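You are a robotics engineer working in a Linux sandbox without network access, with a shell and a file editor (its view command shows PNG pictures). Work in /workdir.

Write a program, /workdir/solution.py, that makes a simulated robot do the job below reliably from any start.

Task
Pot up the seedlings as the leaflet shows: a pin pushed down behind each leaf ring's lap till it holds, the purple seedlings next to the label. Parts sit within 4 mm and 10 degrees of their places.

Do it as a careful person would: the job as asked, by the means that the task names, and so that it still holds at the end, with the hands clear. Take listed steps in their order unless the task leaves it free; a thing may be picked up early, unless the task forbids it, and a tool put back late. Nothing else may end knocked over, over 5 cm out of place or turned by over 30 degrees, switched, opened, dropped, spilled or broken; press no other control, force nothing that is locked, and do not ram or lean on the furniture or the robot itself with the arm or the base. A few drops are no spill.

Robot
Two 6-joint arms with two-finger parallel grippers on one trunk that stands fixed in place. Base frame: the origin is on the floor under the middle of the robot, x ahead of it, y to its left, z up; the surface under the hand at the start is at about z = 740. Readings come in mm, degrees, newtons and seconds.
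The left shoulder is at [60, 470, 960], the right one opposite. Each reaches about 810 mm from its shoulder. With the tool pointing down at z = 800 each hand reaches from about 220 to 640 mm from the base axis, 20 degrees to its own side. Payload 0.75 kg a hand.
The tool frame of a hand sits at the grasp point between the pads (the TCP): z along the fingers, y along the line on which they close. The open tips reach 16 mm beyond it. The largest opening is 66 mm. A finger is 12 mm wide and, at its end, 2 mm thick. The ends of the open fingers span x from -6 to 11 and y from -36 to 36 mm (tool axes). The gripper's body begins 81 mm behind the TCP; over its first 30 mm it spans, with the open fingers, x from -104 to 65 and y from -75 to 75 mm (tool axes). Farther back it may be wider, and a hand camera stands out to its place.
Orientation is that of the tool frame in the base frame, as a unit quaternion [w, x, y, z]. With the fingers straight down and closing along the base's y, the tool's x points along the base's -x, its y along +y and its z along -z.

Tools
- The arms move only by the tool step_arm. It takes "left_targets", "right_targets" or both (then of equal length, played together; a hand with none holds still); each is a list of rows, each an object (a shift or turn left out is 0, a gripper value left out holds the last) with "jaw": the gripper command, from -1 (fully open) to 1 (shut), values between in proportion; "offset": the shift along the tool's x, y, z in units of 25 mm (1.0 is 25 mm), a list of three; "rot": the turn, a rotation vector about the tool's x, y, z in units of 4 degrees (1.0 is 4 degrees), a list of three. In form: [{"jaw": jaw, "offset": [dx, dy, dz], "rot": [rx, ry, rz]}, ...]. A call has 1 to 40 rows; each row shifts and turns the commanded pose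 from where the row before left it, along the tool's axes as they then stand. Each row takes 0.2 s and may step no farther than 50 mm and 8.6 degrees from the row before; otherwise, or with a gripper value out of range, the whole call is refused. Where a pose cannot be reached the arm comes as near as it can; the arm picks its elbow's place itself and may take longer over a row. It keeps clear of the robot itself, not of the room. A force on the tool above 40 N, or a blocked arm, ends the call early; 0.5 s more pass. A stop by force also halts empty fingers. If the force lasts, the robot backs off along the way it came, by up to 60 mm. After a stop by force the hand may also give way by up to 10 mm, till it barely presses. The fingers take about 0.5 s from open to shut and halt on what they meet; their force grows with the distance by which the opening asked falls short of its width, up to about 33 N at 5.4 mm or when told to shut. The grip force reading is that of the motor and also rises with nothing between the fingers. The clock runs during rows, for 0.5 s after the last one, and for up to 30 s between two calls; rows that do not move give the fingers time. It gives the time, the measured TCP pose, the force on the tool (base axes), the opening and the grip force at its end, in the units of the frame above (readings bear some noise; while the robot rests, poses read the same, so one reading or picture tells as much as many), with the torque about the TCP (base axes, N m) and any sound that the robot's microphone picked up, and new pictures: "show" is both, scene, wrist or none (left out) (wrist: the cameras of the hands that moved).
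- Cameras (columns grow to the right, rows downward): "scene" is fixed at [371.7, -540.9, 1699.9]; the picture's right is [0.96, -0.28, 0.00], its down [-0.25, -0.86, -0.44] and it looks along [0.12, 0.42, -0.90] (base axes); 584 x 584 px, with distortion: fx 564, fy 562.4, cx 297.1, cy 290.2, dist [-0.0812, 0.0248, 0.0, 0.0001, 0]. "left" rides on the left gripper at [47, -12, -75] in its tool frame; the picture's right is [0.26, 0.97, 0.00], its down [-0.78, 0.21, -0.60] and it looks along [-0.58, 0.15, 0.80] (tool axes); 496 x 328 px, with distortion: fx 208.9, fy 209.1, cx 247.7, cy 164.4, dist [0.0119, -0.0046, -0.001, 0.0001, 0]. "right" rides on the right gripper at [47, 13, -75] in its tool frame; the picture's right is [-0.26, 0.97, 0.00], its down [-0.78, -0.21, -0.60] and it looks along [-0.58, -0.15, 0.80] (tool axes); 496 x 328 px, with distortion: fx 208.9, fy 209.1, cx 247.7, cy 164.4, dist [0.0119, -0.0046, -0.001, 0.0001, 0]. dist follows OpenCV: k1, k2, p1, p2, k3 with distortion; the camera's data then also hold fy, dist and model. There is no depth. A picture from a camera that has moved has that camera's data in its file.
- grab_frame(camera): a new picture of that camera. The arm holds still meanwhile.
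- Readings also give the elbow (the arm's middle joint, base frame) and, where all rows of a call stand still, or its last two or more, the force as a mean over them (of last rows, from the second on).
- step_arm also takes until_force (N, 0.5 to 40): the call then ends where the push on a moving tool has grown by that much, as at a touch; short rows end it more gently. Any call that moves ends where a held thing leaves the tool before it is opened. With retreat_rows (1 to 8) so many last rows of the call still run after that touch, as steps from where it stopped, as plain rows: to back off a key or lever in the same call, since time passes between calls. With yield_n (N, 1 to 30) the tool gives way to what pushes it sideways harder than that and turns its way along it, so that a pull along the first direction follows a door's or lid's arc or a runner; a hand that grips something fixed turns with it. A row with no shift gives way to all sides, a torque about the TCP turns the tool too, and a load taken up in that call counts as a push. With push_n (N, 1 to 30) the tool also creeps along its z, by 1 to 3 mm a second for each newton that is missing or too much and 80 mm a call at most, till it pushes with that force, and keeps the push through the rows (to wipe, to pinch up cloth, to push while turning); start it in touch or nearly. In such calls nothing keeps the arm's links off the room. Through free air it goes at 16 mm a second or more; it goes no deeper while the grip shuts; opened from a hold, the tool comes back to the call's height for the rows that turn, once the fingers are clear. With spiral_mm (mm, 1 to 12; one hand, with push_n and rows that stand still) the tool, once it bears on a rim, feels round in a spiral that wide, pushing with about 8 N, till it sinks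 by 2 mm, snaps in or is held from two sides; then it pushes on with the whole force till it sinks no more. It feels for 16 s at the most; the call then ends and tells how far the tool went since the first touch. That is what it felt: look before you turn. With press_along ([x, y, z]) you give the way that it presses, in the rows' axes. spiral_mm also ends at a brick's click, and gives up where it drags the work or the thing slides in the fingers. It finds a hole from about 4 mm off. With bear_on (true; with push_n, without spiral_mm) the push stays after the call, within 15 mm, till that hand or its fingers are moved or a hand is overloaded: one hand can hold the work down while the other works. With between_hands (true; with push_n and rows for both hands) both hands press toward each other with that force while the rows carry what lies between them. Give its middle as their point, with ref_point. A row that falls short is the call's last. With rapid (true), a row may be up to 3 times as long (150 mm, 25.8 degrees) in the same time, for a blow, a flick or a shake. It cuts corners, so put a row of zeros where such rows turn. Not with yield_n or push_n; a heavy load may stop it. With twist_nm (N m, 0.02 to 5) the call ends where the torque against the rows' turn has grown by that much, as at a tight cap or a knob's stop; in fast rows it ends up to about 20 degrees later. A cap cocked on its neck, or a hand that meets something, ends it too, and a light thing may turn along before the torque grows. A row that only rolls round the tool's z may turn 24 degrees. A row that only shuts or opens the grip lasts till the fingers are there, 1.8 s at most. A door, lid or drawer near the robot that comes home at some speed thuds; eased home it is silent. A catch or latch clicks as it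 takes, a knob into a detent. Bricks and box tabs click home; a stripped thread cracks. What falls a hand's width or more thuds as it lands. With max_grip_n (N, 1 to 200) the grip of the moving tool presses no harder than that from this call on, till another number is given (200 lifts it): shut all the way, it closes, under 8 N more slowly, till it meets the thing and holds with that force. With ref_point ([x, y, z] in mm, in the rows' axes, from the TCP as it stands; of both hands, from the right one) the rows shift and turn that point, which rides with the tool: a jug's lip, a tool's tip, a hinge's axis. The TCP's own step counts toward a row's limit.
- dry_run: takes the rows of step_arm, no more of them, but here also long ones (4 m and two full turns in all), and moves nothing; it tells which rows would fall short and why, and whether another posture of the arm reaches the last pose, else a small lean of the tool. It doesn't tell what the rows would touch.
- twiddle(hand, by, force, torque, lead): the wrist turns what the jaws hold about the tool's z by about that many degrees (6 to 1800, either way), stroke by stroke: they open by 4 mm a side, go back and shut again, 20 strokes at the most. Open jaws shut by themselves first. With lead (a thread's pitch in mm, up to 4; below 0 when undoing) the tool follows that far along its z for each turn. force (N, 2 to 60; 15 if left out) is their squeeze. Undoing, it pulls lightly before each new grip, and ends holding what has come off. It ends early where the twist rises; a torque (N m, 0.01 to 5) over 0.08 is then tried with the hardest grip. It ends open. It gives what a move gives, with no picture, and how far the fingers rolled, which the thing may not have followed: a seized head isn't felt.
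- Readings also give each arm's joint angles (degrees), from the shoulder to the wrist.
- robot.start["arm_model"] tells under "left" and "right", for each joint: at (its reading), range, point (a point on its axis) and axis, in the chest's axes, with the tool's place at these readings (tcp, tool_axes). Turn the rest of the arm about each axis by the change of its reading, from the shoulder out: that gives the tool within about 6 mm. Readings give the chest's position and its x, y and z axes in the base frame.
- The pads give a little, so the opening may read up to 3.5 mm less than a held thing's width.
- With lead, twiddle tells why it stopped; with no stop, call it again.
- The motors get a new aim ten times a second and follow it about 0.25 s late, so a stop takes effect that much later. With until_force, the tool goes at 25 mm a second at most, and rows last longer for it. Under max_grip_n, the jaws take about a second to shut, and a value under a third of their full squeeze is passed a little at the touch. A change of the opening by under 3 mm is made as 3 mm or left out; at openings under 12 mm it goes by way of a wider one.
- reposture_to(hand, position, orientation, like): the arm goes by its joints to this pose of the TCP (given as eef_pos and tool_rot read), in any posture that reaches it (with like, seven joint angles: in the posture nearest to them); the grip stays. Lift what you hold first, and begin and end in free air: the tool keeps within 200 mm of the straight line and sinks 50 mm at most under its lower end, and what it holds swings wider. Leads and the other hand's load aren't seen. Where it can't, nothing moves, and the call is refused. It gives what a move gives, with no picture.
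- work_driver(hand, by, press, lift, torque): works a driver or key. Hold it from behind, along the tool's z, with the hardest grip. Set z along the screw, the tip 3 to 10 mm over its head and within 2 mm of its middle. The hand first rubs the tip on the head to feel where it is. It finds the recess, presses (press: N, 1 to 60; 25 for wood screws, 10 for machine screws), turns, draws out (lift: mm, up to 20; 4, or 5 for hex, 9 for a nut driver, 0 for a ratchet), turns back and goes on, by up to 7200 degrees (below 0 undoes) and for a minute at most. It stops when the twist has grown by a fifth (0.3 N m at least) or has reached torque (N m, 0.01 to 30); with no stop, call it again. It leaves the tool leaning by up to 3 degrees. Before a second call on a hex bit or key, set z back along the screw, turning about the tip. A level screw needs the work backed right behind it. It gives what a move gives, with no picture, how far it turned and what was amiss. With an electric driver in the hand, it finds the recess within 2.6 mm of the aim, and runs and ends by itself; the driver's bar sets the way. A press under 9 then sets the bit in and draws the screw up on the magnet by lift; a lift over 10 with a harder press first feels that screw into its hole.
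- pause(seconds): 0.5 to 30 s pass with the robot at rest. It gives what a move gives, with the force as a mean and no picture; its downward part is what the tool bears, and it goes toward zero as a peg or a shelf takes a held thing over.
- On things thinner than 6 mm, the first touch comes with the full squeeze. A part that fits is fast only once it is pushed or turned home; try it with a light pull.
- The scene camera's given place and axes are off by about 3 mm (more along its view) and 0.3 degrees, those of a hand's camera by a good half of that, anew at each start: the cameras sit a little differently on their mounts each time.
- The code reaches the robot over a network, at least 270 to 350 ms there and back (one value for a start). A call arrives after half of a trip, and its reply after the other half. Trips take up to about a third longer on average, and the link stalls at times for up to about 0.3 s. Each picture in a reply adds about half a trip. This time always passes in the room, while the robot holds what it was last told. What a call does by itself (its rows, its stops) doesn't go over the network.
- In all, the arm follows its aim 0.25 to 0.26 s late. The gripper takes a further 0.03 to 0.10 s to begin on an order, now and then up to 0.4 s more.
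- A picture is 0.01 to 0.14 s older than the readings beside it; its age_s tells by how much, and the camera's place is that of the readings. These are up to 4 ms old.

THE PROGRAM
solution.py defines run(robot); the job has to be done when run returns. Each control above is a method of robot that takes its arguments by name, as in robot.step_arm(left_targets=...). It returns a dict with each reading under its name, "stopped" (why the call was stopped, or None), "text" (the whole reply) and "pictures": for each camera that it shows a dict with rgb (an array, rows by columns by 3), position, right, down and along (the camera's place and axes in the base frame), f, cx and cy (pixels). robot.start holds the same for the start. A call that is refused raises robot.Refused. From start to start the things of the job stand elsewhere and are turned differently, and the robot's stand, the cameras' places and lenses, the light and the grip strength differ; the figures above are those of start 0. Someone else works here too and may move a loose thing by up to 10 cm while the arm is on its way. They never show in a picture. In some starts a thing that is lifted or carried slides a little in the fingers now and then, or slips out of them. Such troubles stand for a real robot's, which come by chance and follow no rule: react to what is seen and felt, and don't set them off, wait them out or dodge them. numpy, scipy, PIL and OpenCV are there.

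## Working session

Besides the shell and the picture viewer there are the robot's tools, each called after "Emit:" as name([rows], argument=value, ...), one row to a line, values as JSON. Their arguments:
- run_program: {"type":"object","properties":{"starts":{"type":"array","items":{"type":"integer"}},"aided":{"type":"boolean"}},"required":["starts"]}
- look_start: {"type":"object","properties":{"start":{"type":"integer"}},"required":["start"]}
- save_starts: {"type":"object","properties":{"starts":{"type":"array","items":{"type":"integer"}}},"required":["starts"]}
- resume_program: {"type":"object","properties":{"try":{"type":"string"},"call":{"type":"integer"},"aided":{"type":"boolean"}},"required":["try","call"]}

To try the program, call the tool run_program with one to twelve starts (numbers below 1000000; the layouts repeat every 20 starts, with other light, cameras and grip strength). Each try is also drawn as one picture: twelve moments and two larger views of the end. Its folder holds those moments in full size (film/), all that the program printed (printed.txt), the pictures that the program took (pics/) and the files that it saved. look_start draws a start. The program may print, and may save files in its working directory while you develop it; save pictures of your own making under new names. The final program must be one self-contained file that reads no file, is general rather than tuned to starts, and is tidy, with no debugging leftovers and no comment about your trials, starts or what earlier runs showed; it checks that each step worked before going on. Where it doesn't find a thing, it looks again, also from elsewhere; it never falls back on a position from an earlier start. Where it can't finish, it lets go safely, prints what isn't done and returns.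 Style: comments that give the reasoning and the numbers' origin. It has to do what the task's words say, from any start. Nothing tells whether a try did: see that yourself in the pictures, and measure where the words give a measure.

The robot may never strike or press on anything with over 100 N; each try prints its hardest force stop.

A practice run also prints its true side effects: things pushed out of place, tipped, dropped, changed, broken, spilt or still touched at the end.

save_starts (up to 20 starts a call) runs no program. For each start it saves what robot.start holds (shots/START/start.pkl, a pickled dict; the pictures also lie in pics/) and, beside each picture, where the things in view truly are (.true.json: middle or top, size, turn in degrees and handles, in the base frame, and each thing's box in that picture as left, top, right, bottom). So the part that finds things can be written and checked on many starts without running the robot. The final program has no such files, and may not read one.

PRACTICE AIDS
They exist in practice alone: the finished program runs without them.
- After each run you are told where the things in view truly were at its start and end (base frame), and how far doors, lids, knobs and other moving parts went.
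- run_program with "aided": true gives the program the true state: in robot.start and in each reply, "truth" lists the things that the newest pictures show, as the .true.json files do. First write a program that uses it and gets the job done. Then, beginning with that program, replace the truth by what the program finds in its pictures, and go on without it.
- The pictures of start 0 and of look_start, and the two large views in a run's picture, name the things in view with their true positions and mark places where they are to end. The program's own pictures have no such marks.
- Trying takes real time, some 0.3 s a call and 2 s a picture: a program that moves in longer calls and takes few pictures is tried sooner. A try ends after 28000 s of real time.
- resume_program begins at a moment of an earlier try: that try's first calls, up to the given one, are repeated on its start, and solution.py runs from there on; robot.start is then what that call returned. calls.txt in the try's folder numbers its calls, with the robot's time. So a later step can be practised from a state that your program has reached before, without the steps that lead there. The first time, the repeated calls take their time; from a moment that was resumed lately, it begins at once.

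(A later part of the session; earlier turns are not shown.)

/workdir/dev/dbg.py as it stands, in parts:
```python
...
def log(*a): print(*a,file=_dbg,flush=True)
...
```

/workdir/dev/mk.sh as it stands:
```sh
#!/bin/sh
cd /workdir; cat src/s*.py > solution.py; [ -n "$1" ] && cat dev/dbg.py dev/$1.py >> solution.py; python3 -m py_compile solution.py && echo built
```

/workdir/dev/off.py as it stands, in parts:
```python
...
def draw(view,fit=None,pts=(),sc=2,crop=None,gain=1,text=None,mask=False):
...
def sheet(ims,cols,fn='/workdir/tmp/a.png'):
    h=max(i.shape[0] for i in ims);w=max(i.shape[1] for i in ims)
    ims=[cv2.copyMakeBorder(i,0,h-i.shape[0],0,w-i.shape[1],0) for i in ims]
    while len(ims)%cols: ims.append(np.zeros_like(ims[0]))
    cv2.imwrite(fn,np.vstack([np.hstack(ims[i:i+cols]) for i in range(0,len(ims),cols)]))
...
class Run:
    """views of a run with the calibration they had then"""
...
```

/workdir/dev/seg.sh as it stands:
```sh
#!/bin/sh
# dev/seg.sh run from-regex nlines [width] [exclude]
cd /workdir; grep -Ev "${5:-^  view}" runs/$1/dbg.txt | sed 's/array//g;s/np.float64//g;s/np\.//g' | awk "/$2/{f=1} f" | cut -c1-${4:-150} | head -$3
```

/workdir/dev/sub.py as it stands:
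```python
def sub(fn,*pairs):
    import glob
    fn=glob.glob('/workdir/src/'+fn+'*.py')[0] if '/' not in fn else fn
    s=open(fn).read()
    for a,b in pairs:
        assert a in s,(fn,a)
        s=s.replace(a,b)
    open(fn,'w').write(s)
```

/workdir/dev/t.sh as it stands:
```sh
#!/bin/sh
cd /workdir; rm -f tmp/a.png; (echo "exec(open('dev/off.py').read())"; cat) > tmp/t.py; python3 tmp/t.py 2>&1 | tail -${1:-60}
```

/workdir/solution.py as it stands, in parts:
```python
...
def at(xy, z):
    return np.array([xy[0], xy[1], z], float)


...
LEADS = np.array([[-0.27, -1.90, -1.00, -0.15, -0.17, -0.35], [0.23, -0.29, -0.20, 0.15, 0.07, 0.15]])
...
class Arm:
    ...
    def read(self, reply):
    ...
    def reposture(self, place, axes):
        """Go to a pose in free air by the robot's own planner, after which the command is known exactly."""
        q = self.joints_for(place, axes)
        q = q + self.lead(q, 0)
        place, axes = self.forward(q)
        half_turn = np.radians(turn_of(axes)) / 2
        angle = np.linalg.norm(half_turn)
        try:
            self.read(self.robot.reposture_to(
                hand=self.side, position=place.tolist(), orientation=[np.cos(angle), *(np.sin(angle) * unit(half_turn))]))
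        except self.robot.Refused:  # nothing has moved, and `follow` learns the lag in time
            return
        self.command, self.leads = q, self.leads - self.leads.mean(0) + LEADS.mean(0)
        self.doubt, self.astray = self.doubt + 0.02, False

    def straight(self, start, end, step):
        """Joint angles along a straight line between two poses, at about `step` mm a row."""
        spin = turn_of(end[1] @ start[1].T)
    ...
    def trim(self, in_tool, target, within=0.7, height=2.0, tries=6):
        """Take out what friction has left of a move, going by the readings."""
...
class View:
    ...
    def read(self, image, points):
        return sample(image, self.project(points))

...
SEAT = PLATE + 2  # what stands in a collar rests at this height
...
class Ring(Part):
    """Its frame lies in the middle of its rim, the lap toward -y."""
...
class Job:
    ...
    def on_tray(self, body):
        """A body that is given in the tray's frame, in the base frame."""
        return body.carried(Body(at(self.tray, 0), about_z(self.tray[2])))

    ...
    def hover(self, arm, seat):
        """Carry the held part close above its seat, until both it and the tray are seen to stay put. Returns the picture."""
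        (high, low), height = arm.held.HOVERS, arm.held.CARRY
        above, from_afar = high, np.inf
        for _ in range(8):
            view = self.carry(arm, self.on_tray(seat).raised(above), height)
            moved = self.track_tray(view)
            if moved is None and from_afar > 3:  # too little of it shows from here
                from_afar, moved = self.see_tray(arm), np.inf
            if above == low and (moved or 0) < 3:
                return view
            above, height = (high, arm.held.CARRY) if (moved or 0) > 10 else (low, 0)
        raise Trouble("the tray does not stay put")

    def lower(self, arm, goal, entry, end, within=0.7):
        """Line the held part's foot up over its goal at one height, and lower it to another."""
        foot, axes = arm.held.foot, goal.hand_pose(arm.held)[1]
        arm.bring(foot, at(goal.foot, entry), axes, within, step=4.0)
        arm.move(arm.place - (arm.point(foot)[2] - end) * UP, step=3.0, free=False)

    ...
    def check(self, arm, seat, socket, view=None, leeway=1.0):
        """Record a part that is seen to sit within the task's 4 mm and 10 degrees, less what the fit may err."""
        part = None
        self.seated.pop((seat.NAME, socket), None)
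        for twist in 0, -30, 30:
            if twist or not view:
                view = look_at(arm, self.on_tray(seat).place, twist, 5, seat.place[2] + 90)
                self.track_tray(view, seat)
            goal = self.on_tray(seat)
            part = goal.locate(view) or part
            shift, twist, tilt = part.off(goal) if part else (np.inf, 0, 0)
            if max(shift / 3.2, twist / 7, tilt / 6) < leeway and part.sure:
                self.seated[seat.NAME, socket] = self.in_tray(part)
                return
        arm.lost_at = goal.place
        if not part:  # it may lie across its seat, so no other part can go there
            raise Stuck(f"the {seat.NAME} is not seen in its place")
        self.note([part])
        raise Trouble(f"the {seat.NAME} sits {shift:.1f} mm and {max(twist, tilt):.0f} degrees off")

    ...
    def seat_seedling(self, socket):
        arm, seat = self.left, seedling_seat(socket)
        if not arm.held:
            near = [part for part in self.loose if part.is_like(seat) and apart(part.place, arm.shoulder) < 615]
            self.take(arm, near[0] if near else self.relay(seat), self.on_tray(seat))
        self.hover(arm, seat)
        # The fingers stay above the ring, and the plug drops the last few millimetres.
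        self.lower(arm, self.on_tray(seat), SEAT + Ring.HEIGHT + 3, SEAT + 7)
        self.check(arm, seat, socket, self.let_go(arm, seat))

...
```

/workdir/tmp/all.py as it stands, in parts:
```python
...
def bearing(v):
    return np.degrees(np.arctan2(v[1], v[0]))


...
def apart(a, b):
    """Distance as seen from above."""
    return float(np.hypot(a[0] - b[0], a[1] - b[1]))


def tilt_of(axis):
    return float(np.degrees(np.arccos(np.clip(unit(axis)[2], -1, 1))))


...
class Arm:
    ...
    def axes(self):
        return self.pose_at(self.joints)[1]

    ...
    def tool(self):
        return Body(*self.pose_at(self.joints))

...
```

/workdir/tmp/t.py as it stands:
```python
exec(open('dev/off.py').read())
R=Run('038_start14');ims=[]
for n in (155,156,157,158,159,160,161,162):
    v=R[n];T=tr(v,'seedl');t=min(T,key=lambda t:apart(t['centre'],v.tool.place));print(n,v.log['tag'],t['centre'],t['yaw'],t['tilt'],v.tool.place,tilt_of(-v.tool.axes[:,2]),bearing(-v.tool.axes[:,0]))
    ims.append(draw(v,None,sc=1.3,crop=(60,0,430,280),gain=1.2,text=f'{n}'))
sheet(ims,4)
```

View /workdir/tmp/a.png

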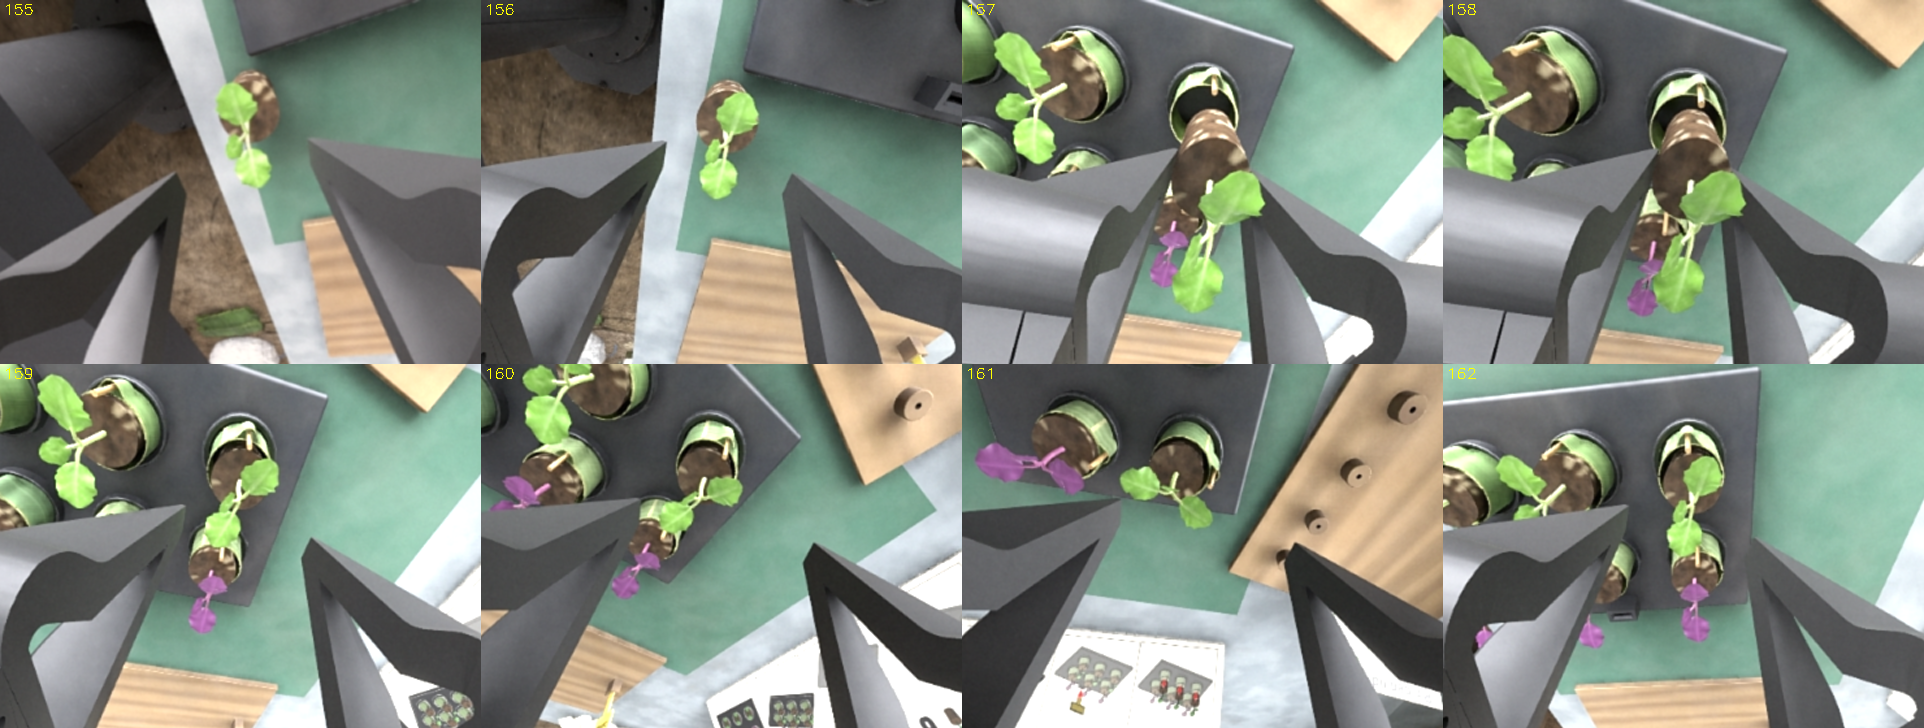

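```bash
cd /workdir && for s in 14 15; do awk '/^## ring/{p=1} /^## pin/{p=0} p' runs/038_start$s/dbg.txt | grep  "STOP\|^## \| trim\|^carry\|^take" | sed 's/array//g' | cut -c1-120 | head -48; echo; done; grep -c STOP runs/038_start*/dbg.txt
```

```text
## ring 0 t=141
 trim [ 1.01 -0.2   0.67] -> [ 1.01 -0.2   0.67] 0.0s
take ('ring', 'at', (([463.7, 360.6, 783.7]), -98.9, 0.0), 'true', ([463.0, 362.0, 765.0], -98.0, 0), 'lean 0', 'w', 35.
carry (([3.2, 0.1, 1.2]), ([ 0.5,  0.4, -0.7]), 'sh 0.88', 'w', 35.1)
carry (([3.2, 0.2, 1.3]), ([-0.2, -0. , -0.2]), 'sh 0.89', 'w', 35.1)
 trim [-1.33 -0.78  0.04] -> [-0.37  0.48  0.56] 6.5s
 trim [-0.37  0.48 -6.44] -> [ 0.05  0.07 -0.03] 2.1s
## ring 1 t=182
 trim [ 0.45  1.12 -0.83] -> [-0.63  0.12 -0.71] 1.6s
take ('ring', 'at', (([481.4, 436.5, 783.2]), -43.9, 0.0), 'true', ([480.0, 435.0, 765.0], -42.0, 0), 'lean 0', 'w', 35.
carry (([3.8, 0.1, 0.7]), ([ 0.4,  0.6, -1.5]), 'sh 0.90', 'w', 35.1)
carry (([3.8, 0.1, 0.8]), ([0.3, 0. , 0.2]), 'sh 0.96', 'w', 35.1)
 trim [ 1.46 -1.43  1.4 ] -> [0.65 0.1  1.35] 1.6s
 trim [ 0.65  0.1  -5.65] -> [-0.47  0.49 -0.15] 1.6s
## ring 2 t=220
 trim [0.16 0.17 1.02] -> [0.16 0.17 1.02] 0.0s
take ('ring', 'at', (([544.3, 341.6, 783.3]), -68.7, 0.0), 'true', ([543.0, 342.0, 765.0], -68.0, 0), 'lean 6', 'w', 35.
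carry (([ 3.7,  0.1, -1.1]), ([ 0.1,  0. , -1.2]), 'sh 0.91', 'w', 35.1)
carry (([ 3.7,  0.2, -1. ]), ([-0. ,  0. , -0.4]), 'sh 0.94', 'w', 35.1)
 trim [-1.    0.33 -0.12] -> [-0.19 -0.35 -0.46] 3.2s
 trim [-0.19 -0.35 -7.46] -> [ 0.28 -0.81  0.03] 2.0s
## ring 2 t=253
carry (([ 6.5, -0. , -2.1]), ([-6.2, -5.2, -1.1]), 'sh 0.83', 'w', 35.1)
 trim [ 0.14  0.85 -0.97] -> [ 0.09  0.51 -0.56] 4.8s
carry TROUBLE the ring can't be taken to its place as it is held
## ring 2 t=278
 trim [ 0.43 -0.16  0.18] -> [ 0.43 -0.16  0.18] 0.0s
 STOP left stopped in row 6 (left hand): the held thing left the tool; the commanded pose is now the  [547.63 344.16 783
take ('ring', 'at', (([544.9, 341.4, 783.2]), -69.6, 0.0), 'true', ([544.0, 340.0, 765.0], -67.0, 0), 'lean 6', 'w', 36.
 STOP left stopped in row 1 (left hand): the held thing left the tool; the commanded pose is now the  [549.97 343.96 792
carry TROUBLE the ring is no longer in the hand
## ring 2 t=306
 trim [-0.01  0.32 -0.07] -> [-0.01  0.32 -0.07] 0.0s
take ('ring', 'at', (([548.1, 338.6, 782.9]), -67.4, 0.0), 'true', ([547.0, 337.0, 765.0], -67.0, 0), 'lean 6', 'w', 34.
 STOP left stopped in row 6 (left hand): the held thing left the tool; the commanded pose is now the  [550.24 331.78 840
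carry (([ 4. ,  0.1, -0.6]), ([-0. , -0.6, -0.9]), 'sh 0.87', 'w', 34.8)
carry (([ 3.9,  0. , -0.4]), ([ 0.2,  0.1, -0.4]), 'sh 0.96', 'w', 34.8)
 trim [-0.32  0.42  2.69] -> [-0.32  0.42  2.69] 0.0s
 trim [-0.32  0.42 -4.31] -> [-0.32  0.42 -4.31] 0.0s
## ring 2 t=339
carry (([ 4. ,  0. , -0.5]), ([ 0.6,  0.2, -0.2]), 'sh 0.87', 'w', 34.8)
carry (([ 3.9,  0. , -0.3]), ([-0.4,  0. ,  0.1]), 'sh 0.94', 'w', 34.8)
 trim [-1.46  1.25 -3.  ] -> [-0.06 -0.19  0.33] 1.6s
 trim [-0.06 -0.19 -6.67] -> [-0.15 -0.53 -0.89] 2.0s
## ring 3 t=358
take TROUBLE the ring is no longer where it was
## ring 3 t=369
 trim [-0.13  0.38  0.59] -> [-0.13  0.38  0.59] 0.0s

## ring 0 t=144
 trim [ 2.11  0.42 -0.29] -> [-0.66 -0.29 -0.16] 1.6s
 STOP left stopped in row 4 (left hand): the held thing left the tool; the commanded pose is now the  [413.07 347.23 784
take ('ring', 'at', (([408.9, 345.7, 783.8]), -85.9, 0.0), 'true', ([403.0, 349.0, 765.0], -84.0, 0), 'lean 0', 'w', 34.
carry (([ 4.3, -0.1, -0.3]), ([-0.1,  0. , -1.8]), 'sh 0.99', 'w', 34.9)
carry (([ 4.2, -0.1, -0.2]), ([-0. ,  0.2, -0.1]), 'sh 0.92', 'w', 34.9)
 trim [-1.49  0.67 -0.91] -> [ 0.47 -0.21 -0.71] 6.5s
 trim [ 0.47 -0.21 -7.71] -> [-0.19  0.13  0.03] 2.2s
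## ring 1 t=191
 trim [-1.53  0.87 -1.02] -> [-0.11  0.64 -0.83] 1.7s
 STOP left stopped in row 5 (left hand): the held thing left the tool; the commanded pose is now the  [408.3  426.96 785
take ('ring', 'at', (([409.4, 423.8, 784. ]), -30.7, 0.0), 'true', ([403.0, 424.0, 765.0], -28.0, 0), 'lean 1', 'w', 34.
carry (([3.6, 0.1, 0.6]), ([-0.3,  0.3, -2.4]), 'sh 0.97', 'w', 34.9)
carry (([3.4, 0.2, 0.9]), ([-0.7,  0.2,  0.1]), 'sh 0.92', 'w', 34.9)
 trim [ 0.97 -1.68  1.35] -> [0.81 0.07 1.35] 9.6s
 trim [ 0.81  0.07 -5.65] -> [-0.09 -0.33  0.59] 3.2s
## ring 1 t=239
carry (([ 6.5, -0.1, -0.6]), ([-5.6, -5. , -0.6]), 'sh 0.90', 'w', 34.9)
carry (([ 6.2,  0. , -0. ]), ([-1. ,  0. ,  0.6]), 'sh 0.86', 'w', 34.9)
 trim [-2.77  0.2   0.24] -> [0.06 0.01 0.2 ] 1.6s
 trim [ 0.06  0.01 -6.8 ] -> [-1.13  0.28 -0.42] 2.0s
## ring 2 t=255
 trim [-1.16  1.72  0.4 ] -> [-0.45 -0.76 -0.12] 1.5s
 STOP left stopped in row 4 (left hand): the held thing left the tool; the commanded pose is now the  [494.03 348.09 784
take ('ring', 'at', (([491.5, 344.3, 784.1]), -55.9, 0.0), 'true', ([487.0, 347.0, 765.0], -55.0, 0), 'lean 4', 'w', 34.
carry (([ 4.6, -0.1, -0. ]), ([-0. , -0.4, -0.9]), 'sh 0.89', 'w', 34.9)
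carry (([ 4.4, -0. ,  0.4]), ([-0.8,  0.4, -0.4]), 'sh 0.92', 'w', 34.9)
 trim [ 1.15 -0.97 -0.17] -> [-0.52  0.28 -0.32] 1.6s
 trim [-0.52  0.28 -7.32] -> [ 0.36 -0.8   1.38] 3.7s
## ring 3 t=298
 trim [-2.31 -0.4  -1.32] -> [-0.19  0.75 -1.38] 1.6s
 STOP left stopped in row 4 (left hand): the held thing left the tool; the commanded pose is now the  [495.99 422.72 785
take ('ring', 'at', (([492.4, 422.7, 784.4]), -110.7, 0.0), 'true', ([486.0, 427.0, 765.0], -109.0, 0), 'lean 1', 'w', 3
carry (([ 3.6, -0.1,  1.6]), ([ 0.2,  0.3, -1.9]), 'sh 0.99', 'w', 34.9)
carry (([ 3.5, -0.1,  1.7]), ([-0.6, -0.2,  0.2]), 'sh 0.97', 'w', 34.9)
 trim [ 0.16 -2.91  0.58] -> [0.64 0.14 0.53] 1.6s
 trim [ 0.64  0.14 -6.47] -> [ 0.55 -0.72 -0.98] 3.6s
## ring 3 t=333
carry (([ 6.1, -0.1,  0.2]), ([-5.5, -3.8, -1.9]), 'sh 0.94', 'w', 34.9)
carry (([ 6.1, -0.1,  0.2]), ([0.3, 0.6, 0.9]), 'sh 0.97', 'w', 34.9)
 trim [ 0.21 -1.03 -0.08] -> [-0.18  0.22  0.25] 6.4s
 trim [-0.18  0.22 -6.75] -> [-0.59  0.65 -1.32] 2.0s
## ring 4 t=354
 trim [-0.11 -0.81  1.05] -> [-0.11 -0.81  1.05] 0.0s
 STOP left stopped in row 4 (left hand): the held thing left the tool; the commanded pose is now the  [329.23 347.01 783
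take ('ring', 'at', (([325.4, 346.6, 784.1]), -130.9, 0.0), 'true', ([321.0, 352.0, 765.0], -129.0, 0), 'lean 0', 'w', 3
carry (([ 3.6, -0.1, -1. ]), ([ 0.1,  0.2, -2.1]), 'sh 0.99', 'w', 34.9)
carry (([ 3.5,  0. , -0.8]), ([-0.4,  0.1, -0.4]), 'sh 0.90', 'w', 34.9)

runs/038_start11/dbg.txt:6
runs/038_start12/dbg.txt:3
runs/038_start13/dbg.txt:2
runs/038_start14/dbg.txt:6
runs/038_start15/dbg.txt:6
runs/038_start16/dbg.txt:10
```

```bash
cd /workdir && cat > tmp/ed.py <<'E'
exec(open('dev/sub.py').read())
sub('s2',
('''        except self.robot.Refused:  # nothing has moved, and `follow` learns the lag in time
            return
        self.command, self.leads = q, self.leads - self.leads.mean(0) + LEADS.mean(0)
        self.doubt, self.astray = self.doubt + 0.02, False
''','''            self.command, self.leads = q, self.leads - self.leads.mean(0) + LEADS.mean(0)
        except self.robot.Refused:
            pass  # nothing has moved, and `follow` learns the lag in time
        self.doubt, self.astray = self.doubt + 0.02, False
'''))
sub('s9',
('''            if above == low and (moved or 0) < 3:
                return view
            above, height = (high, arm.held.CARRY) if (moved or 0) > 10 else (low, 0)
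''','''            if above == low and (moved or 0) < 3 and not arm.astray:
                return view
            above, height = (high, arm.held.CARRY) if (moved or 0) > 10 or arm.astray else (low, 0)
'''),
('''        self.lower(arm, self.on_tray(seat), SEAT + Ring.HEIGHT + 3, SEAT + 7)
''','''        goal = self.on_tray(seat)
        self.lower(arm, goal, SEAT + Ring.HEIGHT + 3, SEAT + 7)
        arm.trim(arm.held.foot, at(goal.place, SEAT + 7), 0.8, tries=3)
'''),
('max(shift / 3.2, twist / 7, tilt / 6)','max(shift / 3.6, twist / 7, tilt / 6)'))
E
python3 tmp/ed.py; dev/mk.sh e20; python3 -c "import ast;ast.parse(open('solution.py').read())"; python3 -m pyflakes solution.py 2>/dev/null | head
```

```text
built
```

Emit:
run_program(starts=[11,12,13,16,17,18], aided=true)

```text
start 11: the program ran to its end; ended at 1522 s after 568 calls; force stops 0; side effects: none; picture: runs/039_start11/film.png
truly, at the start (base frame, mm): black potting tray middle [437.0, -2.0, 757.0], turned -97.0 degrees; rolled leaf ring middle [326.0, 367.0, 765.0], turned -75.0 degrees; green plug seedling middle [336.0, -233.0, 789.0], turned -80.0 degrees; rolled leaf ring middle [326.0, 291.0, 765.0], turned -130.0 degrees; green plug seedling middle [464.0, -291.0, 789.0], turned -80.0 degrees; rolled leaf ring middle [410.0, 365.0, 765.0], turned -30.0 degrees; green plug seedling middle [365.0, -391.0, 789.0], turned -80.0 degrees; rolled leaf ring middle [409.0, 289.0, 765.0], turned -85.0 degrees; purple plug seedling middle [449.0, -213.0, 789.0], turned -80.0 degrees; rolled leaf ring middle [492.0, 368.0, 765.0], turned -110.0 degrees; purple plug seedling middle [351.0, -312.0, 789.0], turned -80.0 degrees; rolled leaf ring middle [492.0, 288.0,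 765.0], turned -55.0 degrees; purple plug seedling middle [478.0, -370.0, 789.0], turned -80.0 degrees; yellow row label middle [549.0, -255.0, 789.0], turned -80.0 degrees; parts board middle [434.0, -297.0, 754.0], turned -80.0 degrees; seed cloth middle [626.0, -501.0, 764.0], its own corners [[527.0, -481.0, 754.0], [601.0, -509.0, 741.0], [719.0, -518.0, 741.0], [619.0, -460.0, 778.0]], 14% lying open
truly, at the end (base frame, mm): black potting tray middle [378.0, 69.0, 757.0], turned -179.0 degrees; rolled leaf ring middle [448.0, 118.0, 771.0], turned 178.0 degrees; green plug seedling middle [447.0, 115.0, 795.0], turned -178.0 degrees; rolled leaf ring middle [377.0, 116.0, 771.0], turned -177.0 degrees; green plug seedling middle [309.0, 111.0, 795.0], turned -178.0 degrees; rolled leaf ring middle [378.0, 47.0, 771.0], turned -178.0 degrees; green plug seedling middle [378.0, 114.0, 795.0], turned -178.0 degrees; rolled leaf ring middle [309.0, 46.0, 771.0], turned -180.0 degrees; purple plug seedling middle [450.0, 44.0, 795.0], turned -179.0 degrees; rolled leaf ring middle [308.0, 114.0, 771.0], turned 176.0 degrees; purple plug seedling middle [310.0, 43.0, 795.0], turned -179.0 degrees; rolled leaf ring middle [449.0, 47.0, 771.0], turned -179.0 degrees; purple plug seedling middle [379.0, 46.0, 795.0], turned -178.0 degrees; yellow row label middle [381.0, -5.0, 795.0], turned 1.0 degrees; palm rib pin middle [377.0, 65.0, 786.0], turned -136.0 degrees; palm rib pin middle [448.0, 65.0, 786.0], turned -137.0 degrees
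label 1: the label has met the slot's edge
All six seedlings are potted up, and the label is in.

start 12: the program ran to its end; ended at 1424 s after 544 calls; force stops 0; side effects: none; picture: runs/039_start12/film.png
truly, at the start (base frame, mm): black potting tray middle [480.0, 97.0, 757.0], turned -74.0 degrees; rolled leaf ring middle [366.0, 470.0, 765.0], turned -74.0 degrees; green plug seedling middle [386.0, -106.0, 789.0], turned 162.0 degrees; rolled leaf ring middle [368.0, 394.0, 765.0], turned -129.0 degrees; green plug seedling middle [507.0, -204.0, 789.0], turned -94.0 degrees; rolled leaf ring middle [451.0, 469.0, 765.0], turned -29.0 degrees; green plug seedling middle [386.0, -275.0, 789.0], turned -94.0 degrees; rolled leaf ring middle [450.0, 393.0, 765.0], turned -84.0 degrees; purple plug seedling middle [513.0, -124.0, 789.0], turned -94.0 degrees; rolled leaf ring middle [532.0, 473.0, 765.0], turned -109.0 degrees; purple plug seedling middle [392.0, -196.0, 789.0], turned -94.0 degrees; rolled leaf ring middle [533.0, 392.0, 765.0], turned -54.0 degrees; purple plug seedling middle [501.0, -284.0, 789.0], turned -94.0 degrees; yellow row label middle [599.0, -191.0, 789.0], turned -94.0 degrees; palm rib pin middle [371.0, 315.0, 768.0], turned -179.0 degrees; palm rib pin middle [415.0, 315.0, 768.0], turned -179.0 degrees
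truly, at the end (base frame, mm): black potting tray middle [432.0, 101.0, 757.0], turned -180.0 degrees; rolled leaf ring middle [502.0, 149.0, 771.0], turned 179.0 degrees; green plug seedling middle [503.0, 146.0, 795.0], turned -179.0 degrees; rolled leaf ring middle [433.0, 148.0, 771.0], turned -180.0 degrees; green plug seedling middle [362.0, 147.0, 795.0], turned -179.0 degrees; rolled leaf ring middle [433.0, 78.0, 771.0], turned -178.0 degrees; green plug seedling middle [435.0, 145.0, 795.0], turned -179.0 degrees; rolled leaf ring middle [363.0, 78.0, 771.0], turned -179.0 degrees; purple plug seedling middle [434.0, 75.0, 795.0], turned 180.0 degrees; rolled leaf ring middle [362.0, 150.0, 771.0], turned 179.0 degrees; purple plug seedling middle [503.0, 76.0, 795.0], turned 180.0 degrees; rolled leaf ring middle [503.0, 79.0, 771.0], turned 179.0 degrees; purple plug seedling middle [363.0, 75.0, 795.0], turned -180.0 degrees; yellow row label middle [432.0, 26.0, 795.0], turned -1.0 degrees; palm rib pin middle [433.0, 97.0, 786.0], turned -150.0 degrees; palm rib pin middle [503.0, 167.0, 786.0], turned -167.0 degrees
All six seedlings are potted up, and the label is in.

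start 13: the program ran to its end; ended at 1163 s after 452 calls; force stops 0; side effects: pot ring is still touched; picture: runs/039_start13/film.png
truly, at the start (base frame, mm): black potting tray middle [473.0, -17.0, 757.0], turned -76.0 degrees; rolled leaf ring middle [385.0, 361.0, 765.0], turned -78.0 degrees; green plug seedling middle [388.0, -249.0, 789.0], turned 59.0 degrees; rolled leaf ring middle [381.0, 285.0, 765.0], turned -133.0 degrees; green plug seedling middle [501.0, -313.0, 789.0], turned -89.0 degrees; rolled leaf ring middle [469.0, 355.0, 765.0], turned -33.0 degrees; green plug seedling middle [387.0, -395.0, 789.0], turned -89.0 degrees; purple plug seedling middle [499.0, -233.0, 789.0], turned -89.0 degrees; rolled leaf ring middle [551.0, 354.0, 765.0], turned -113.0 degrees; purple plug seedling middle [386.0, -315.0, 789.0], turned -89.0 degrees; rolled leaf ring middle [547.0, 273.0, 765.0], turned -58.0 degrees; purple plug seedling middle [502.0, -393.0, 789.0], turned -89.0 degrees; yellow row label middle [591.0, -292.0, 789.0], turned -89.0 degrees; parts board middle [471.0, -314.0, 754.0], turned -89.0 degrees; parts board middle [501.0, 285.0, 786.0], turned -93.0 degrees; seed cloth middle [676.0, -501.0, 764.0], its own corners [[577.0, -481.0, 754.0], [651.0, -509.0, 741.0], [769.0, -518.0, 741.0], [669.0, -460.0, 778.0]], 14% lying open
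truly, at the end (base frame, mm): black potting tray middle [429.0, 57.0, 757.0], turned -178.0 degrees; rolled leaf ring middle [426.0, 104.0, 771.0], turned 177.0 degrees; green plug seedling middle [388.0, -249.0, 789.0], turned 59.0 degrees; rolled leaf ring middle [294.0, 447.0, 941.0], turned -112.0 degrees; green plug seedling middle [501.0, -313.0, 789.0], turned -89.0 degrees; rolled leaf ring middle [429.0, 36.0, 771.0], turned 179.0 degrees; green plug seedling middle [387.0, -395.0, 789.0], turned -89.0 degrees; rolled leaf ring middle [360.0, 33.0, 772.0], turned -180.0 degrees; purple plug seedling middle [294.0, 442.0, 924.0], turned -86.0 degrees; rolled leaf ring middle [497.0, 107.0, 771.0], turned -179.0 degrees; purple plug seedling middle [430.0, 33.0, 795.0], turned -178.0 degrees; rolled leaf ring middle [357.0, 102.0, 771.0], turned 180.0 degrees; purple plug seedling middle [359.0, 33.0, 795.0], turned -180.0 degrees; yellow row label middle [591.0, -292.0, 789.0], turned -89.0 degrees; palm rib pin middle [280.0, 458.0, 956.0], turned -75.0 degrees; palm rib pin middle [497.0, 125.0, 786.0], turned -156.0 degrees
ring 3: the ring sits 1.5 mm and 8 degrees off
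seedling 3: the seedling is not seen in its place
Giving up: the seedling is not seen in its place
Not done: seedling 3, seedling 4, seedling 5, seedling 6, label 1

start 16: the program ran to its end; ended at 850 s after 361 calls; force stops 0; side effects: none; picture: runs/039_start16/film.png
truly, at the start (base frame, mm): black potting tray middle [536.0, 40.0, 757.0], turned -103.0 degrees; rolled leaf ring middle [423.0, 410.0, 765.0], turned -77.0 degrees; green plug seedling middle [423.0, -177.0, 789.0], turned -137.0 degrees; rolled leaf ring middle [420.0, 334.0, 765.0], turned -132.0 degrees; green plug seedling middle [553.0, -241.0, 789.0], turned -86.0 degrees; rolled leaf ring middle [507.0, 405.0, 765.0], turned -32.0 degrees; green plug seedling middle [444.0, -328.0, 789.0], turned -86.0 degrees; rolled leaf ring middle [503.0, 329.0, 765.0], turned -87.0 degrees; purple plug seedling middle [548.0, -161.0, 789.0], turned -86.0 degrees; rolled leaf ring middle [589.0, 405.0, 765.0], turned -112.0 degrees; purple plug seedling middle [439.0, -248.0, 789.0], turned -86.0 degrees; rolled leaf ring middle [586.0, 325.0, 765.0], turned -57.0 degrees; purple plug seedling middle [559.0, -321.0, 789.0], turned -86.0 degrees; yellow row label middle [643.0, -215.0, 789.0], turned -86.0 degrees; parts board middle [523.0, -243.0, 754.0], turned -86.0 degrees; parts board middle [540.0, 336.0, 786.0], turned -92.0 degrees
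truly, at the end (base frame, mm): black potting tray middle [490.0, 114.0, 757.0], turned -175.0 degrees; rolled leaf ring middle [566.0, 139.0, 781.0], turned -81.0 degrees; green plug seedling middle [423.0, -177.0, 789.0], turned -137.0 degrees; rolled leaf ring middle [422.0, 85.0, 771.0], turned 179.0 degrees; green plug seedling middle [553.0, -241.0, 789.0], turned -86.0 degrees; rolled leaf ring middle [562.0, 96.0, 771.0], turned 179.0 degrees; green plug seedling middle [444.0, -328.0, 789.0], turned -86.0 degrees; rolled leaf ring middle [492.0, 92.0, 771.0], turned -177.0 degrees; purple plug seedling middle [548.0, -161.0, 789.0], turned -86.0 degrees; rolled leaf ring middle [486.0, 160.0, 771.0], turned -179.0 degrees; purple plug seedling middle [439.0, -248.0, 789.0], turned -86.0 degrees; rolled leaf ring middle [416.0, 155.0, 771.0], turned -177.0 degrees; purple plug seedling middle [559.0, -321.0, 789.0], turned -86.0 degrees; yellow row label middle [643.0, -215.0, 789.0], turned -86.0 degrees; palm rib pin middle [672.0, 240.0, 749.0], turned 61.0 degrees; parts board middle [540.0, 343.0, 786.0], turned -92.0 degrees
pin 6: the pin does not snap in
pin 6: the ring is not seen in its place
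Giving up: the ring is not seen in its place
Not done: ring 6, pin 6, seedling 1, seedling 2, seedling 3, seedling 4, seedling 5, seedling 6, label 1

start 17: the program ran to its end; ended at 1957 s after 592 calls; force stops 0; side effects: none; picture: runs/039_start17/film.png
truly, at the start (base frame, mm): black potting tray middle [440.0, 36.0, 757.0], turned -89.0 degrees; rolled leaf ring middle [309.0, 425.0, 765.0], turned -72.0 degrees; green plug seedling middle [346.0, -155.0, 789.0], turned -97.0 degrees; rolled leaf ring middle [314.0, 350.0, 765.0], turned -127.0 degrees; green plug seedling middle [450.0, -249.0, 789.0], turned -97.0 degrees; rolled leaf ring middle [393.0, 429.0, 765.0], turned -27.0 degrees; green plug seedling middle [326.0, -314.0, 789.0], turned -97.0 degrees; rolled leaf ring middle [396.0, 353.0, 765.0], turned -82.0 degrees; purple plug seedling middle [460.0, -170.0, 789.0], turned -97.0 degrees; rolled leaf ring middle [474.0, 437.0, 765.0], turned -107.0 degrees; purple plug seedling middle [336.0, -235.0, 789.0], turned -97.0 degrees; rolled leaf ring middle [479.0, 357.0, 765.0], turned -52.0 degrees; purple plug seedling middle [440.0, -328.0, 789.0], turned -97.0 degrees; yellow row label middle [543.0, -240.0, 789.0], turned -97.0 degrees; palm rib pin middle [321.0, 271.0, 768.0], turned -177.0 degrees; palm rib pin middle [365.0, 274.0, 768.0], turned -177.0 degrees
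truly, at the end (base frame, mm): black potting tray middle [385.0, 72.0, 757.0], turned -178.0 degrees; rolled leaf ring middle [453.0, 122.0, 771.0], turned -173.0 degrees; green plug seedling middle [454.0, 120.0, 795.0], turned -178.0 degrees; rolled leaf ring middle [384.0, 120.0, 771.0], turned 180.0 degrees; green plug seedling middle [314.0, 114.0, 795.0], turned -177.0 degrees; rolled leaf ring middle [385.0, 51.0, 771.0], turned -178.0 degrees; green plug seedling middle [384.0, 117.0, 795.0], turned -177.0 degrees; rolled leaf ring middle [316.0, 47.0, 771.0], turned -178.0 degrees; purple plug seedling middle [457.0, 49.0, 795.0], turned -178.0 degrees; rolled leaf ring middle [456.0, 52.0, 771.0], turned 178.0 degrees; purple plug seedling middle [386.0, 48.0, 795.0], turned -177.0 degrees; rolled leaf ring middle [314.0, 117.0, 771.0], turned -178.0 degrees; purple plug seedling middle [317.0, 44.0, 795.0], turned -176.0 degrees; yellow row label middle [543.0, -240.0, 789.0], turned -97.0 degrees; palm rib pin middle [315.0, 65.0, 786.0], turned -131.0 degrees; palm rib pin middle [457.0, 70.0, 786.0], turned -140.0 degrees
ring 3: the ring is no longer where it was
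label 1: no label is seen
label 1: no label is seen
label 1: no label is seen
label 1: no label is seen
label 1: no label is seen
label 1: no label is seen
Giving up: no label is seen
Not done: label 1

start 18: the program ran to its end; ended at 1596 s after 575 calls; force stops 0; side effects: none; picture: runs/039_start18/film.png
truly, at the start (base frame, mm): black potting tray middle [425.0, 86.0, 757.0], turned -109.0 degrees; rolled leaf ring middle [318.0, 469.0, 765.0], turned -67.0 degrees; green plug seedling middle [334.0, -134.0, 789.0], turned -86.0 degrees; rolled leaf ring middle [329.0, 394.0, 765.0], turned -122.0 degrees; green plug seedling middle [454.0, -206.0, 789.0], turned -86.0 degrees; rolled leaf ring middle [401.0, 479.0, 765.0], turned -22.0 degrees; green plug seedling middle [344.0, -294.0, 789.0], turned -86.0 degrees; rolled leaf ring middle [410.0, 403.0, 765.0], turned -77.0 degrees; purple plug seedling middle [448.0, -126.0, 789.0], turned -86.0 degrees; rolled leaf ring middle [494.0, 494.0, 765.0], turned -117.0 degrees; purple plug seedling middle [339.0, -214.0, 789.0], turned -86.0 degrees; rolled leaf ring middle [493.0, 413.0, 765.0], turned -47.0 degrees; purple plug seedling middle [459.0, -286.0, 789.0], turned -86.0 degrees; yellow row label middle [543.0, -180.0, 789.0], turned -86.0 degrees; parts board middle [424.0, -208.0, 754.0], turned -86.0 degrees; parts board middle [446.0, 417.0, 786.0], turned -82.0 degrees
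truly, at the end (base frame, mm): black potting tray middle [389.0, 73.0, 757.0], turned -177.0 degrees; rolled leaf ring middle [457.0, 123.0, 771.0], turned -180.0 degrees; green plug seedling middle [457.0, 121.0, 795.0], turned -177.0 degrees; rolled leaf ring middle [387.0, 120.0, 771.0], turned 177.0 degrees; green plug seedling middle [317.0, 114.0, 795.0], turned -177.0 degrees; rolled leaf ring middle [390.0, 51.0, 771.0], turned -177.0 degrees; green plug seedling middle [388.0, 118.0, 795.0], turned -177.0 degrees; rolled leaf ring middle [320.0, 48.0, 771.0], turned -177.0 degrees; purple plug seedling middle [390.0, 49.0, 795.0], turned -178.0 degrees; rolled leaf ring middle [318.0, 117.0, 771.0], turned -179.0 degrees; purple plug seedling middle [459.0, 51.0, 795.0], turned -176.0 degrees; rolled leaf ring middle [460.0, 53.0, 771.0], turned -179.0 degrees; purple plug seedling middle [320.0, 46.0, 795.0], turned -178.0 degrees; yellow row label middle [392.0, -3.0, 795.0], turned 3.0 degrees; palm rib pin middle [389.0, 69.0, 786.0], turned -140.0 degrees; palm rib pin middle [460.0, 71.0, 787.0], turned -140.0 degrees
ring 4: the ring is no longer in the hand
All six seedlings are potted up, and the label is in.
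```

```bash
cd /workdir; dev/seg.sh 039_start13 '## seedling 2' 40 170 'find' | sed 's/array//g'; echo; dev/seg.sh 039_start16 '## pin 5' 60 150 'xxx' | sed 's/array//g'
```

```text
## seedling 2 t=1041
relay_place (([314.9, -58.1, 780. ]), -179.9, 0.0)
  view 115 _follow/take/relay t=1052
 trim [ 0.63 -0.22  1.23] -> [ 0.63 -0.22  1.23] 0.0s
take ('seedling', 'at', (([ 501.2, -235.9,  787.2]), -89.1, 0.0), 'true', ([499.0, -233.0, 789.0], -89.0, 1), 'lean 0', 'w', 26.7)
  view 116 _follow/carry/relay t=1070
carry (([ 4.7, -0.3,  3.5]), ([-1.2, -0.1, -0. ]), 'sh 0.74', 'w', 26.7)
 trim [-1.05 -2.51 -1.89] -> [-0.42  1.02  0.32] 3.3s
  view 117 _follow/let_go/relay/seat_seedling t=1083
  view 118 _follow/take/seat_seedling t=1098
 trim [ 0.02 -0.06  1.72] -> [ 0.02 -0.06  1.72] 0.0s
take ('seedling', 'at', (([311.6, -60.6, 781.9]), 177.8, 0.0), 'true', ([315.0, -59.0, 781.0], -180.0, 0), 'lean 16', 'w', 27.0)
  view 119 _follow/carry/hover t=1111
carry (([2. , 0.2, 3.1]), ([-1.1,  0. , -1.4]), 'sh 0.61', 'w', 26.7)
track_tray (1.4, ([ 429.2,   56.3, -179.5]))
  view 120 _follow/carry/hover t=1113
carry (([2. , 0.2, 3.2]), ([-0.2, -0.2, -0.3]), 'sh 0.65', 'w', 26.7)
track_tray (0.7, ([ 428.8,   56. , -179.4]))
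 trim [ 0.46 -1.25  1.77] -> [ 0.64 -0.49  0.74] 9.8s
 trim [ 1.91 -1.63  0.64] -> [ 0.47 -0.6   0.96] 3.3s
  view 121 _follow/let_go/seat_seedling t=1141
  view 122 _follow/look_at/check t=1146
track_tray (1.9, ([ 428. ,   57.3, -179.3]))
  view 123 _follow/look_at/check t=1152
track_tray (None, ([ 428. ,   57.3, -179.3]))
check TROUBLE the seedling is not seen in its place
FAILED seedling 2 the seedling is not seen in its place

## pin 5 t=731
  view 79 _follow/take/take_pin t=736
 trim [-0.37 -0.31 -1.63] -> [-0.37 -0.31 -1.63] 0.0s
take ('pin', 'at', (([636.7, 259.8, 788.4]), 155.0, 0.0), 'true', ([640.0, 254.0, 768.0], 178.0, 1), 'lean 16', 'w', 1.5)
  view 80 _follow/carry/seat_pin t=748
carry (([5. , 0.1, 8.5]), ([-0.1,  0.4, -0. ]), 'sh 0.94', 'w', 1.5)
  view 81 _follow/seat_pin/work t=750
see_ring ((([555.5, 168.4, 787.8]), -174.7, 0.1), False, 'tip in ring', ([  0.2, -22.4,   8.3]))
 trim [  0.6   -1.57 -10.96] -> [  0.5    1.03 -11.18] 5.2s
  bear z 792.6 load 1.2 [-2.1  0.9  7.4] lag -0.0 F 2.2 w 1.5
 trim [ 2.14 -0.94 -7.42] -> [-0.31 -0.02 -7.82] 1.7s
  bear z 790.2 load 1.2 [-1.1  0.9  5. ] lag 0.2 F 2.5 w 1.5
 trim [ 1.07 -0.87 -5.04] -> [ 0.9  -0.67 -4.61] 4.9s
  bear z 788.7 load 1.2 [0.4 0.4 3.5] lag 0.5 F 3.8 w 1.5
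 trim [-0.38 -0.4  -3.52] -> [-0.38 -0.4  -3.52] 0.0s
  bear z 788.7 load 1.2 [0.9 0.3 3.5] lag 1.1 F 3.7 w 1.5
 trim [-0.87 -0.27 -3.52] -> [ 0.59 -1.16 -3.63] 5.0s
  bear z 788.8 load 1.9 [ 1.2 -1.1  3.7] lag 1.6 F 6.0 w 1.5
 trim [-1.2   1.06 -3.68] -> [-0.5  -0.23 -3.66] 3.3s
  bear z 788.4 load 2.5 [ 2.1 -0.3  3.3] lag 2.5 F 7.7 w 1.5
 trim [-2.15  0.34 -3.26] -> [-1.2  -0.12 -3.71] 5.0s
  bear z 788.4 load 3.1 [1.6 1.2 3.2] lag 3.1 F 7.2 w 1.5
 trim [-1.58 -1.18 -3.21] -> [-1.41 -0.7  -3.36] 5.0s
  bear z 787.2 load 3.8 [0.9 4.6 2. ] lag 3.3 F 7.4 w 1.2
 trim [-0.89 -4.58 -2.04] -> [0.27 0.74 4.82] 4.9s
  bear z 779.1 load 3.8 [-0.5  0.5 -6. ] lag 3.5 F 5.0 w 1.5
ease [-0.1  0.3 -4.7]
  view 82 seat_pin/work t=797
see_ring None
  bear z 778.7 load 1.5 [ 0.2  1.2 16.4] lag 1.7 F 3.0 w 1.5
  bear z 777.7 load 3.5 [ 1.7  2.1 15.4] lag 3.1 F 7.4 w 1.5
  bear z 777.0 load 5.2 [ 1.7  3.6 14.6] lag 5.6 F 8.7 w 1.2
  bear z 775.1 load 8.2 [ 3.4  5.6 12.7] lag 7.2 F 14.6 w 1.8
  bear z 757.8 load 10.2 [-0.5 16.8 -4.6] lag 4.3 F 8.4 w 3.8
press (False, ([-0.2, 16.7, -3.6]))
FAILED pin 5 the pin does not snap in
## pin 5 t=804
  view 83 _follow/carry/seat_pin t=807
carry (([5. , 0.5, 8.5]), ([-0.8,  0.5,  0.3]), 'sh 0.88', 'w', 1.5)
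  view 84 _follow/look_at/see_tray/seat_pin t=810
track_tray (1.3, ([ 489.7,  118.5, -175. ]))
  view 85 _follow/look_at/check t=814
track_tray (1.1, ([ 489.1,  118.8, -174.9]))
  view 86 _follow/look_at/check t=818
track_tray (0.3, ([ 489.2,  119. , -174.9]))
  view 87 _follow/look_at/check t=823
track_tray (0.8, ([ 488.9,  118.7, -175. ]))
check TROUBLE the ring is not seen in its place
FAILED pin 5 the ring is not seen in its place
 trim [-0.65  0.65  1.56] -> [-0.47  0.33 -0.04] 3.3s
  view 88 _follow/let_go/put_back/leave t=841
```

```bash
cd /workdir && dev/t.sh <<'E'
ims=[]
R=Run('039_start13')
for n in (119,120,121,122):
    v=R[n];print(n,[(t['name'][:6],t['centre'],t['yaw'],t['tilt']) for t in v.log['reply']['truth'] if apart(t['centre'],v.tool.place)<40],v.tool.place,tilt_of(-v.tool.axes[:,2]),bearing(-v.tool.axes[:,0]),v.width)
    ims.append(draw(v,None,sc=1.6,crop=(90,0,400,280),gain=1.3,text=f'13 {n}'))
R=Run('039_start16')
for n in (80,81,82,83):
    v=R[n];print(n,[(t['name'][:6],t['centre'],t['yaw'],t['tilt']) for t in v.log['reply']['truth'] if apart(t['centre'],v.tool.place)<50],v.tool.place,tilt_of(-v.tool.axes[:,2]),bearing(-v.tool.axes[:,0]),v.joints)
    ims.append(draw(v,None,sc=2.6,crop=(160,20,350,192),gain=1.3,text=f'16 {n}'))
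sheet(ims,4)
E
```

```text
119 [('rolled', [500.0, 37.0, 771.0], 176.0, 0), ('purple', [501.0, 36.0, 854.0], -178.0, 2), ('palm r', [501.0, 55.0, 786.0], -148.0, 2)] [500.61  31.91 857.95] 15.76483950017224 -59.505798857342334 26.7
120 [('rolled', [500.0, 37.0, 771.0], 176.0, 0), ('purple', [501.0, 34.0, 836.0], -179.0, 2), ('palm r', [501.0, 55.0, 786.0], -148.0, 2)] [501.32  29.92 839.97] 15.372179467803075 -60.55932037865583 26.7
121 [('rolled', [488.0, 36.0, 835.0], -175.0, 4), ('purple', [487.0, 32.0, 818.0], -150.0, 5), ('palm r', [487.0, 55.0, 850.0], -139.0, 3)] [497.82  32.84 868.7 ] 15.430113876532674 -60.49806659366444 47.8
122 [('rolled', [471.0, 67.0, 849.0], 171.0, 12), ('purple', [469.0, 66.0, 832.0], -163.0, 10), ('palm r', [477.0, 83.0, 865.0], -152.0, 12)] [492.58  58.52 881.69] 5.182354728071375 -74.84095749160409 65.6
80 [('rolled', [556.0, 167.0, 771.0], -176.0, 0), ('palm r', [555.0, 192.0, 838.0], -151.0, 1)] [555.62 195.19 869.13] 16.000644556993358 -9.905819898591162 [-29.99  49.53  58.99   3.33  56.87 -20.92]
81 [('rolled', [556.0, 167.0, 771.0], -176.0, 0), ('palm r', [556.0, 186.0, 815.0], -151.0, 2)] [555.64 190.   845.7 ] 16.334838812274846 -9.524472766145708 [-30.68  51.76  59.7    4.45  53.91 -22.89]
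82 [('rolled', [555.0, 162.0, 777.0], -179.0, 28), ('palm r', [557.0, 186.0, 798.0], -149.0, 5)] [557.67 192.06 828.35] 14.995705197936875 -5.767651350407687 [-29.27  53.57  59.62   0.46  52.41 -22.91]
83 [('palm r', [557.0, 189.0, 841.0], -153.0, 3)] [556.02 193.15 874.31] 17.052638403609368 -10.144277371594203 [-30.22  48.79  59.5    3.66  56.07 -21.07]
```

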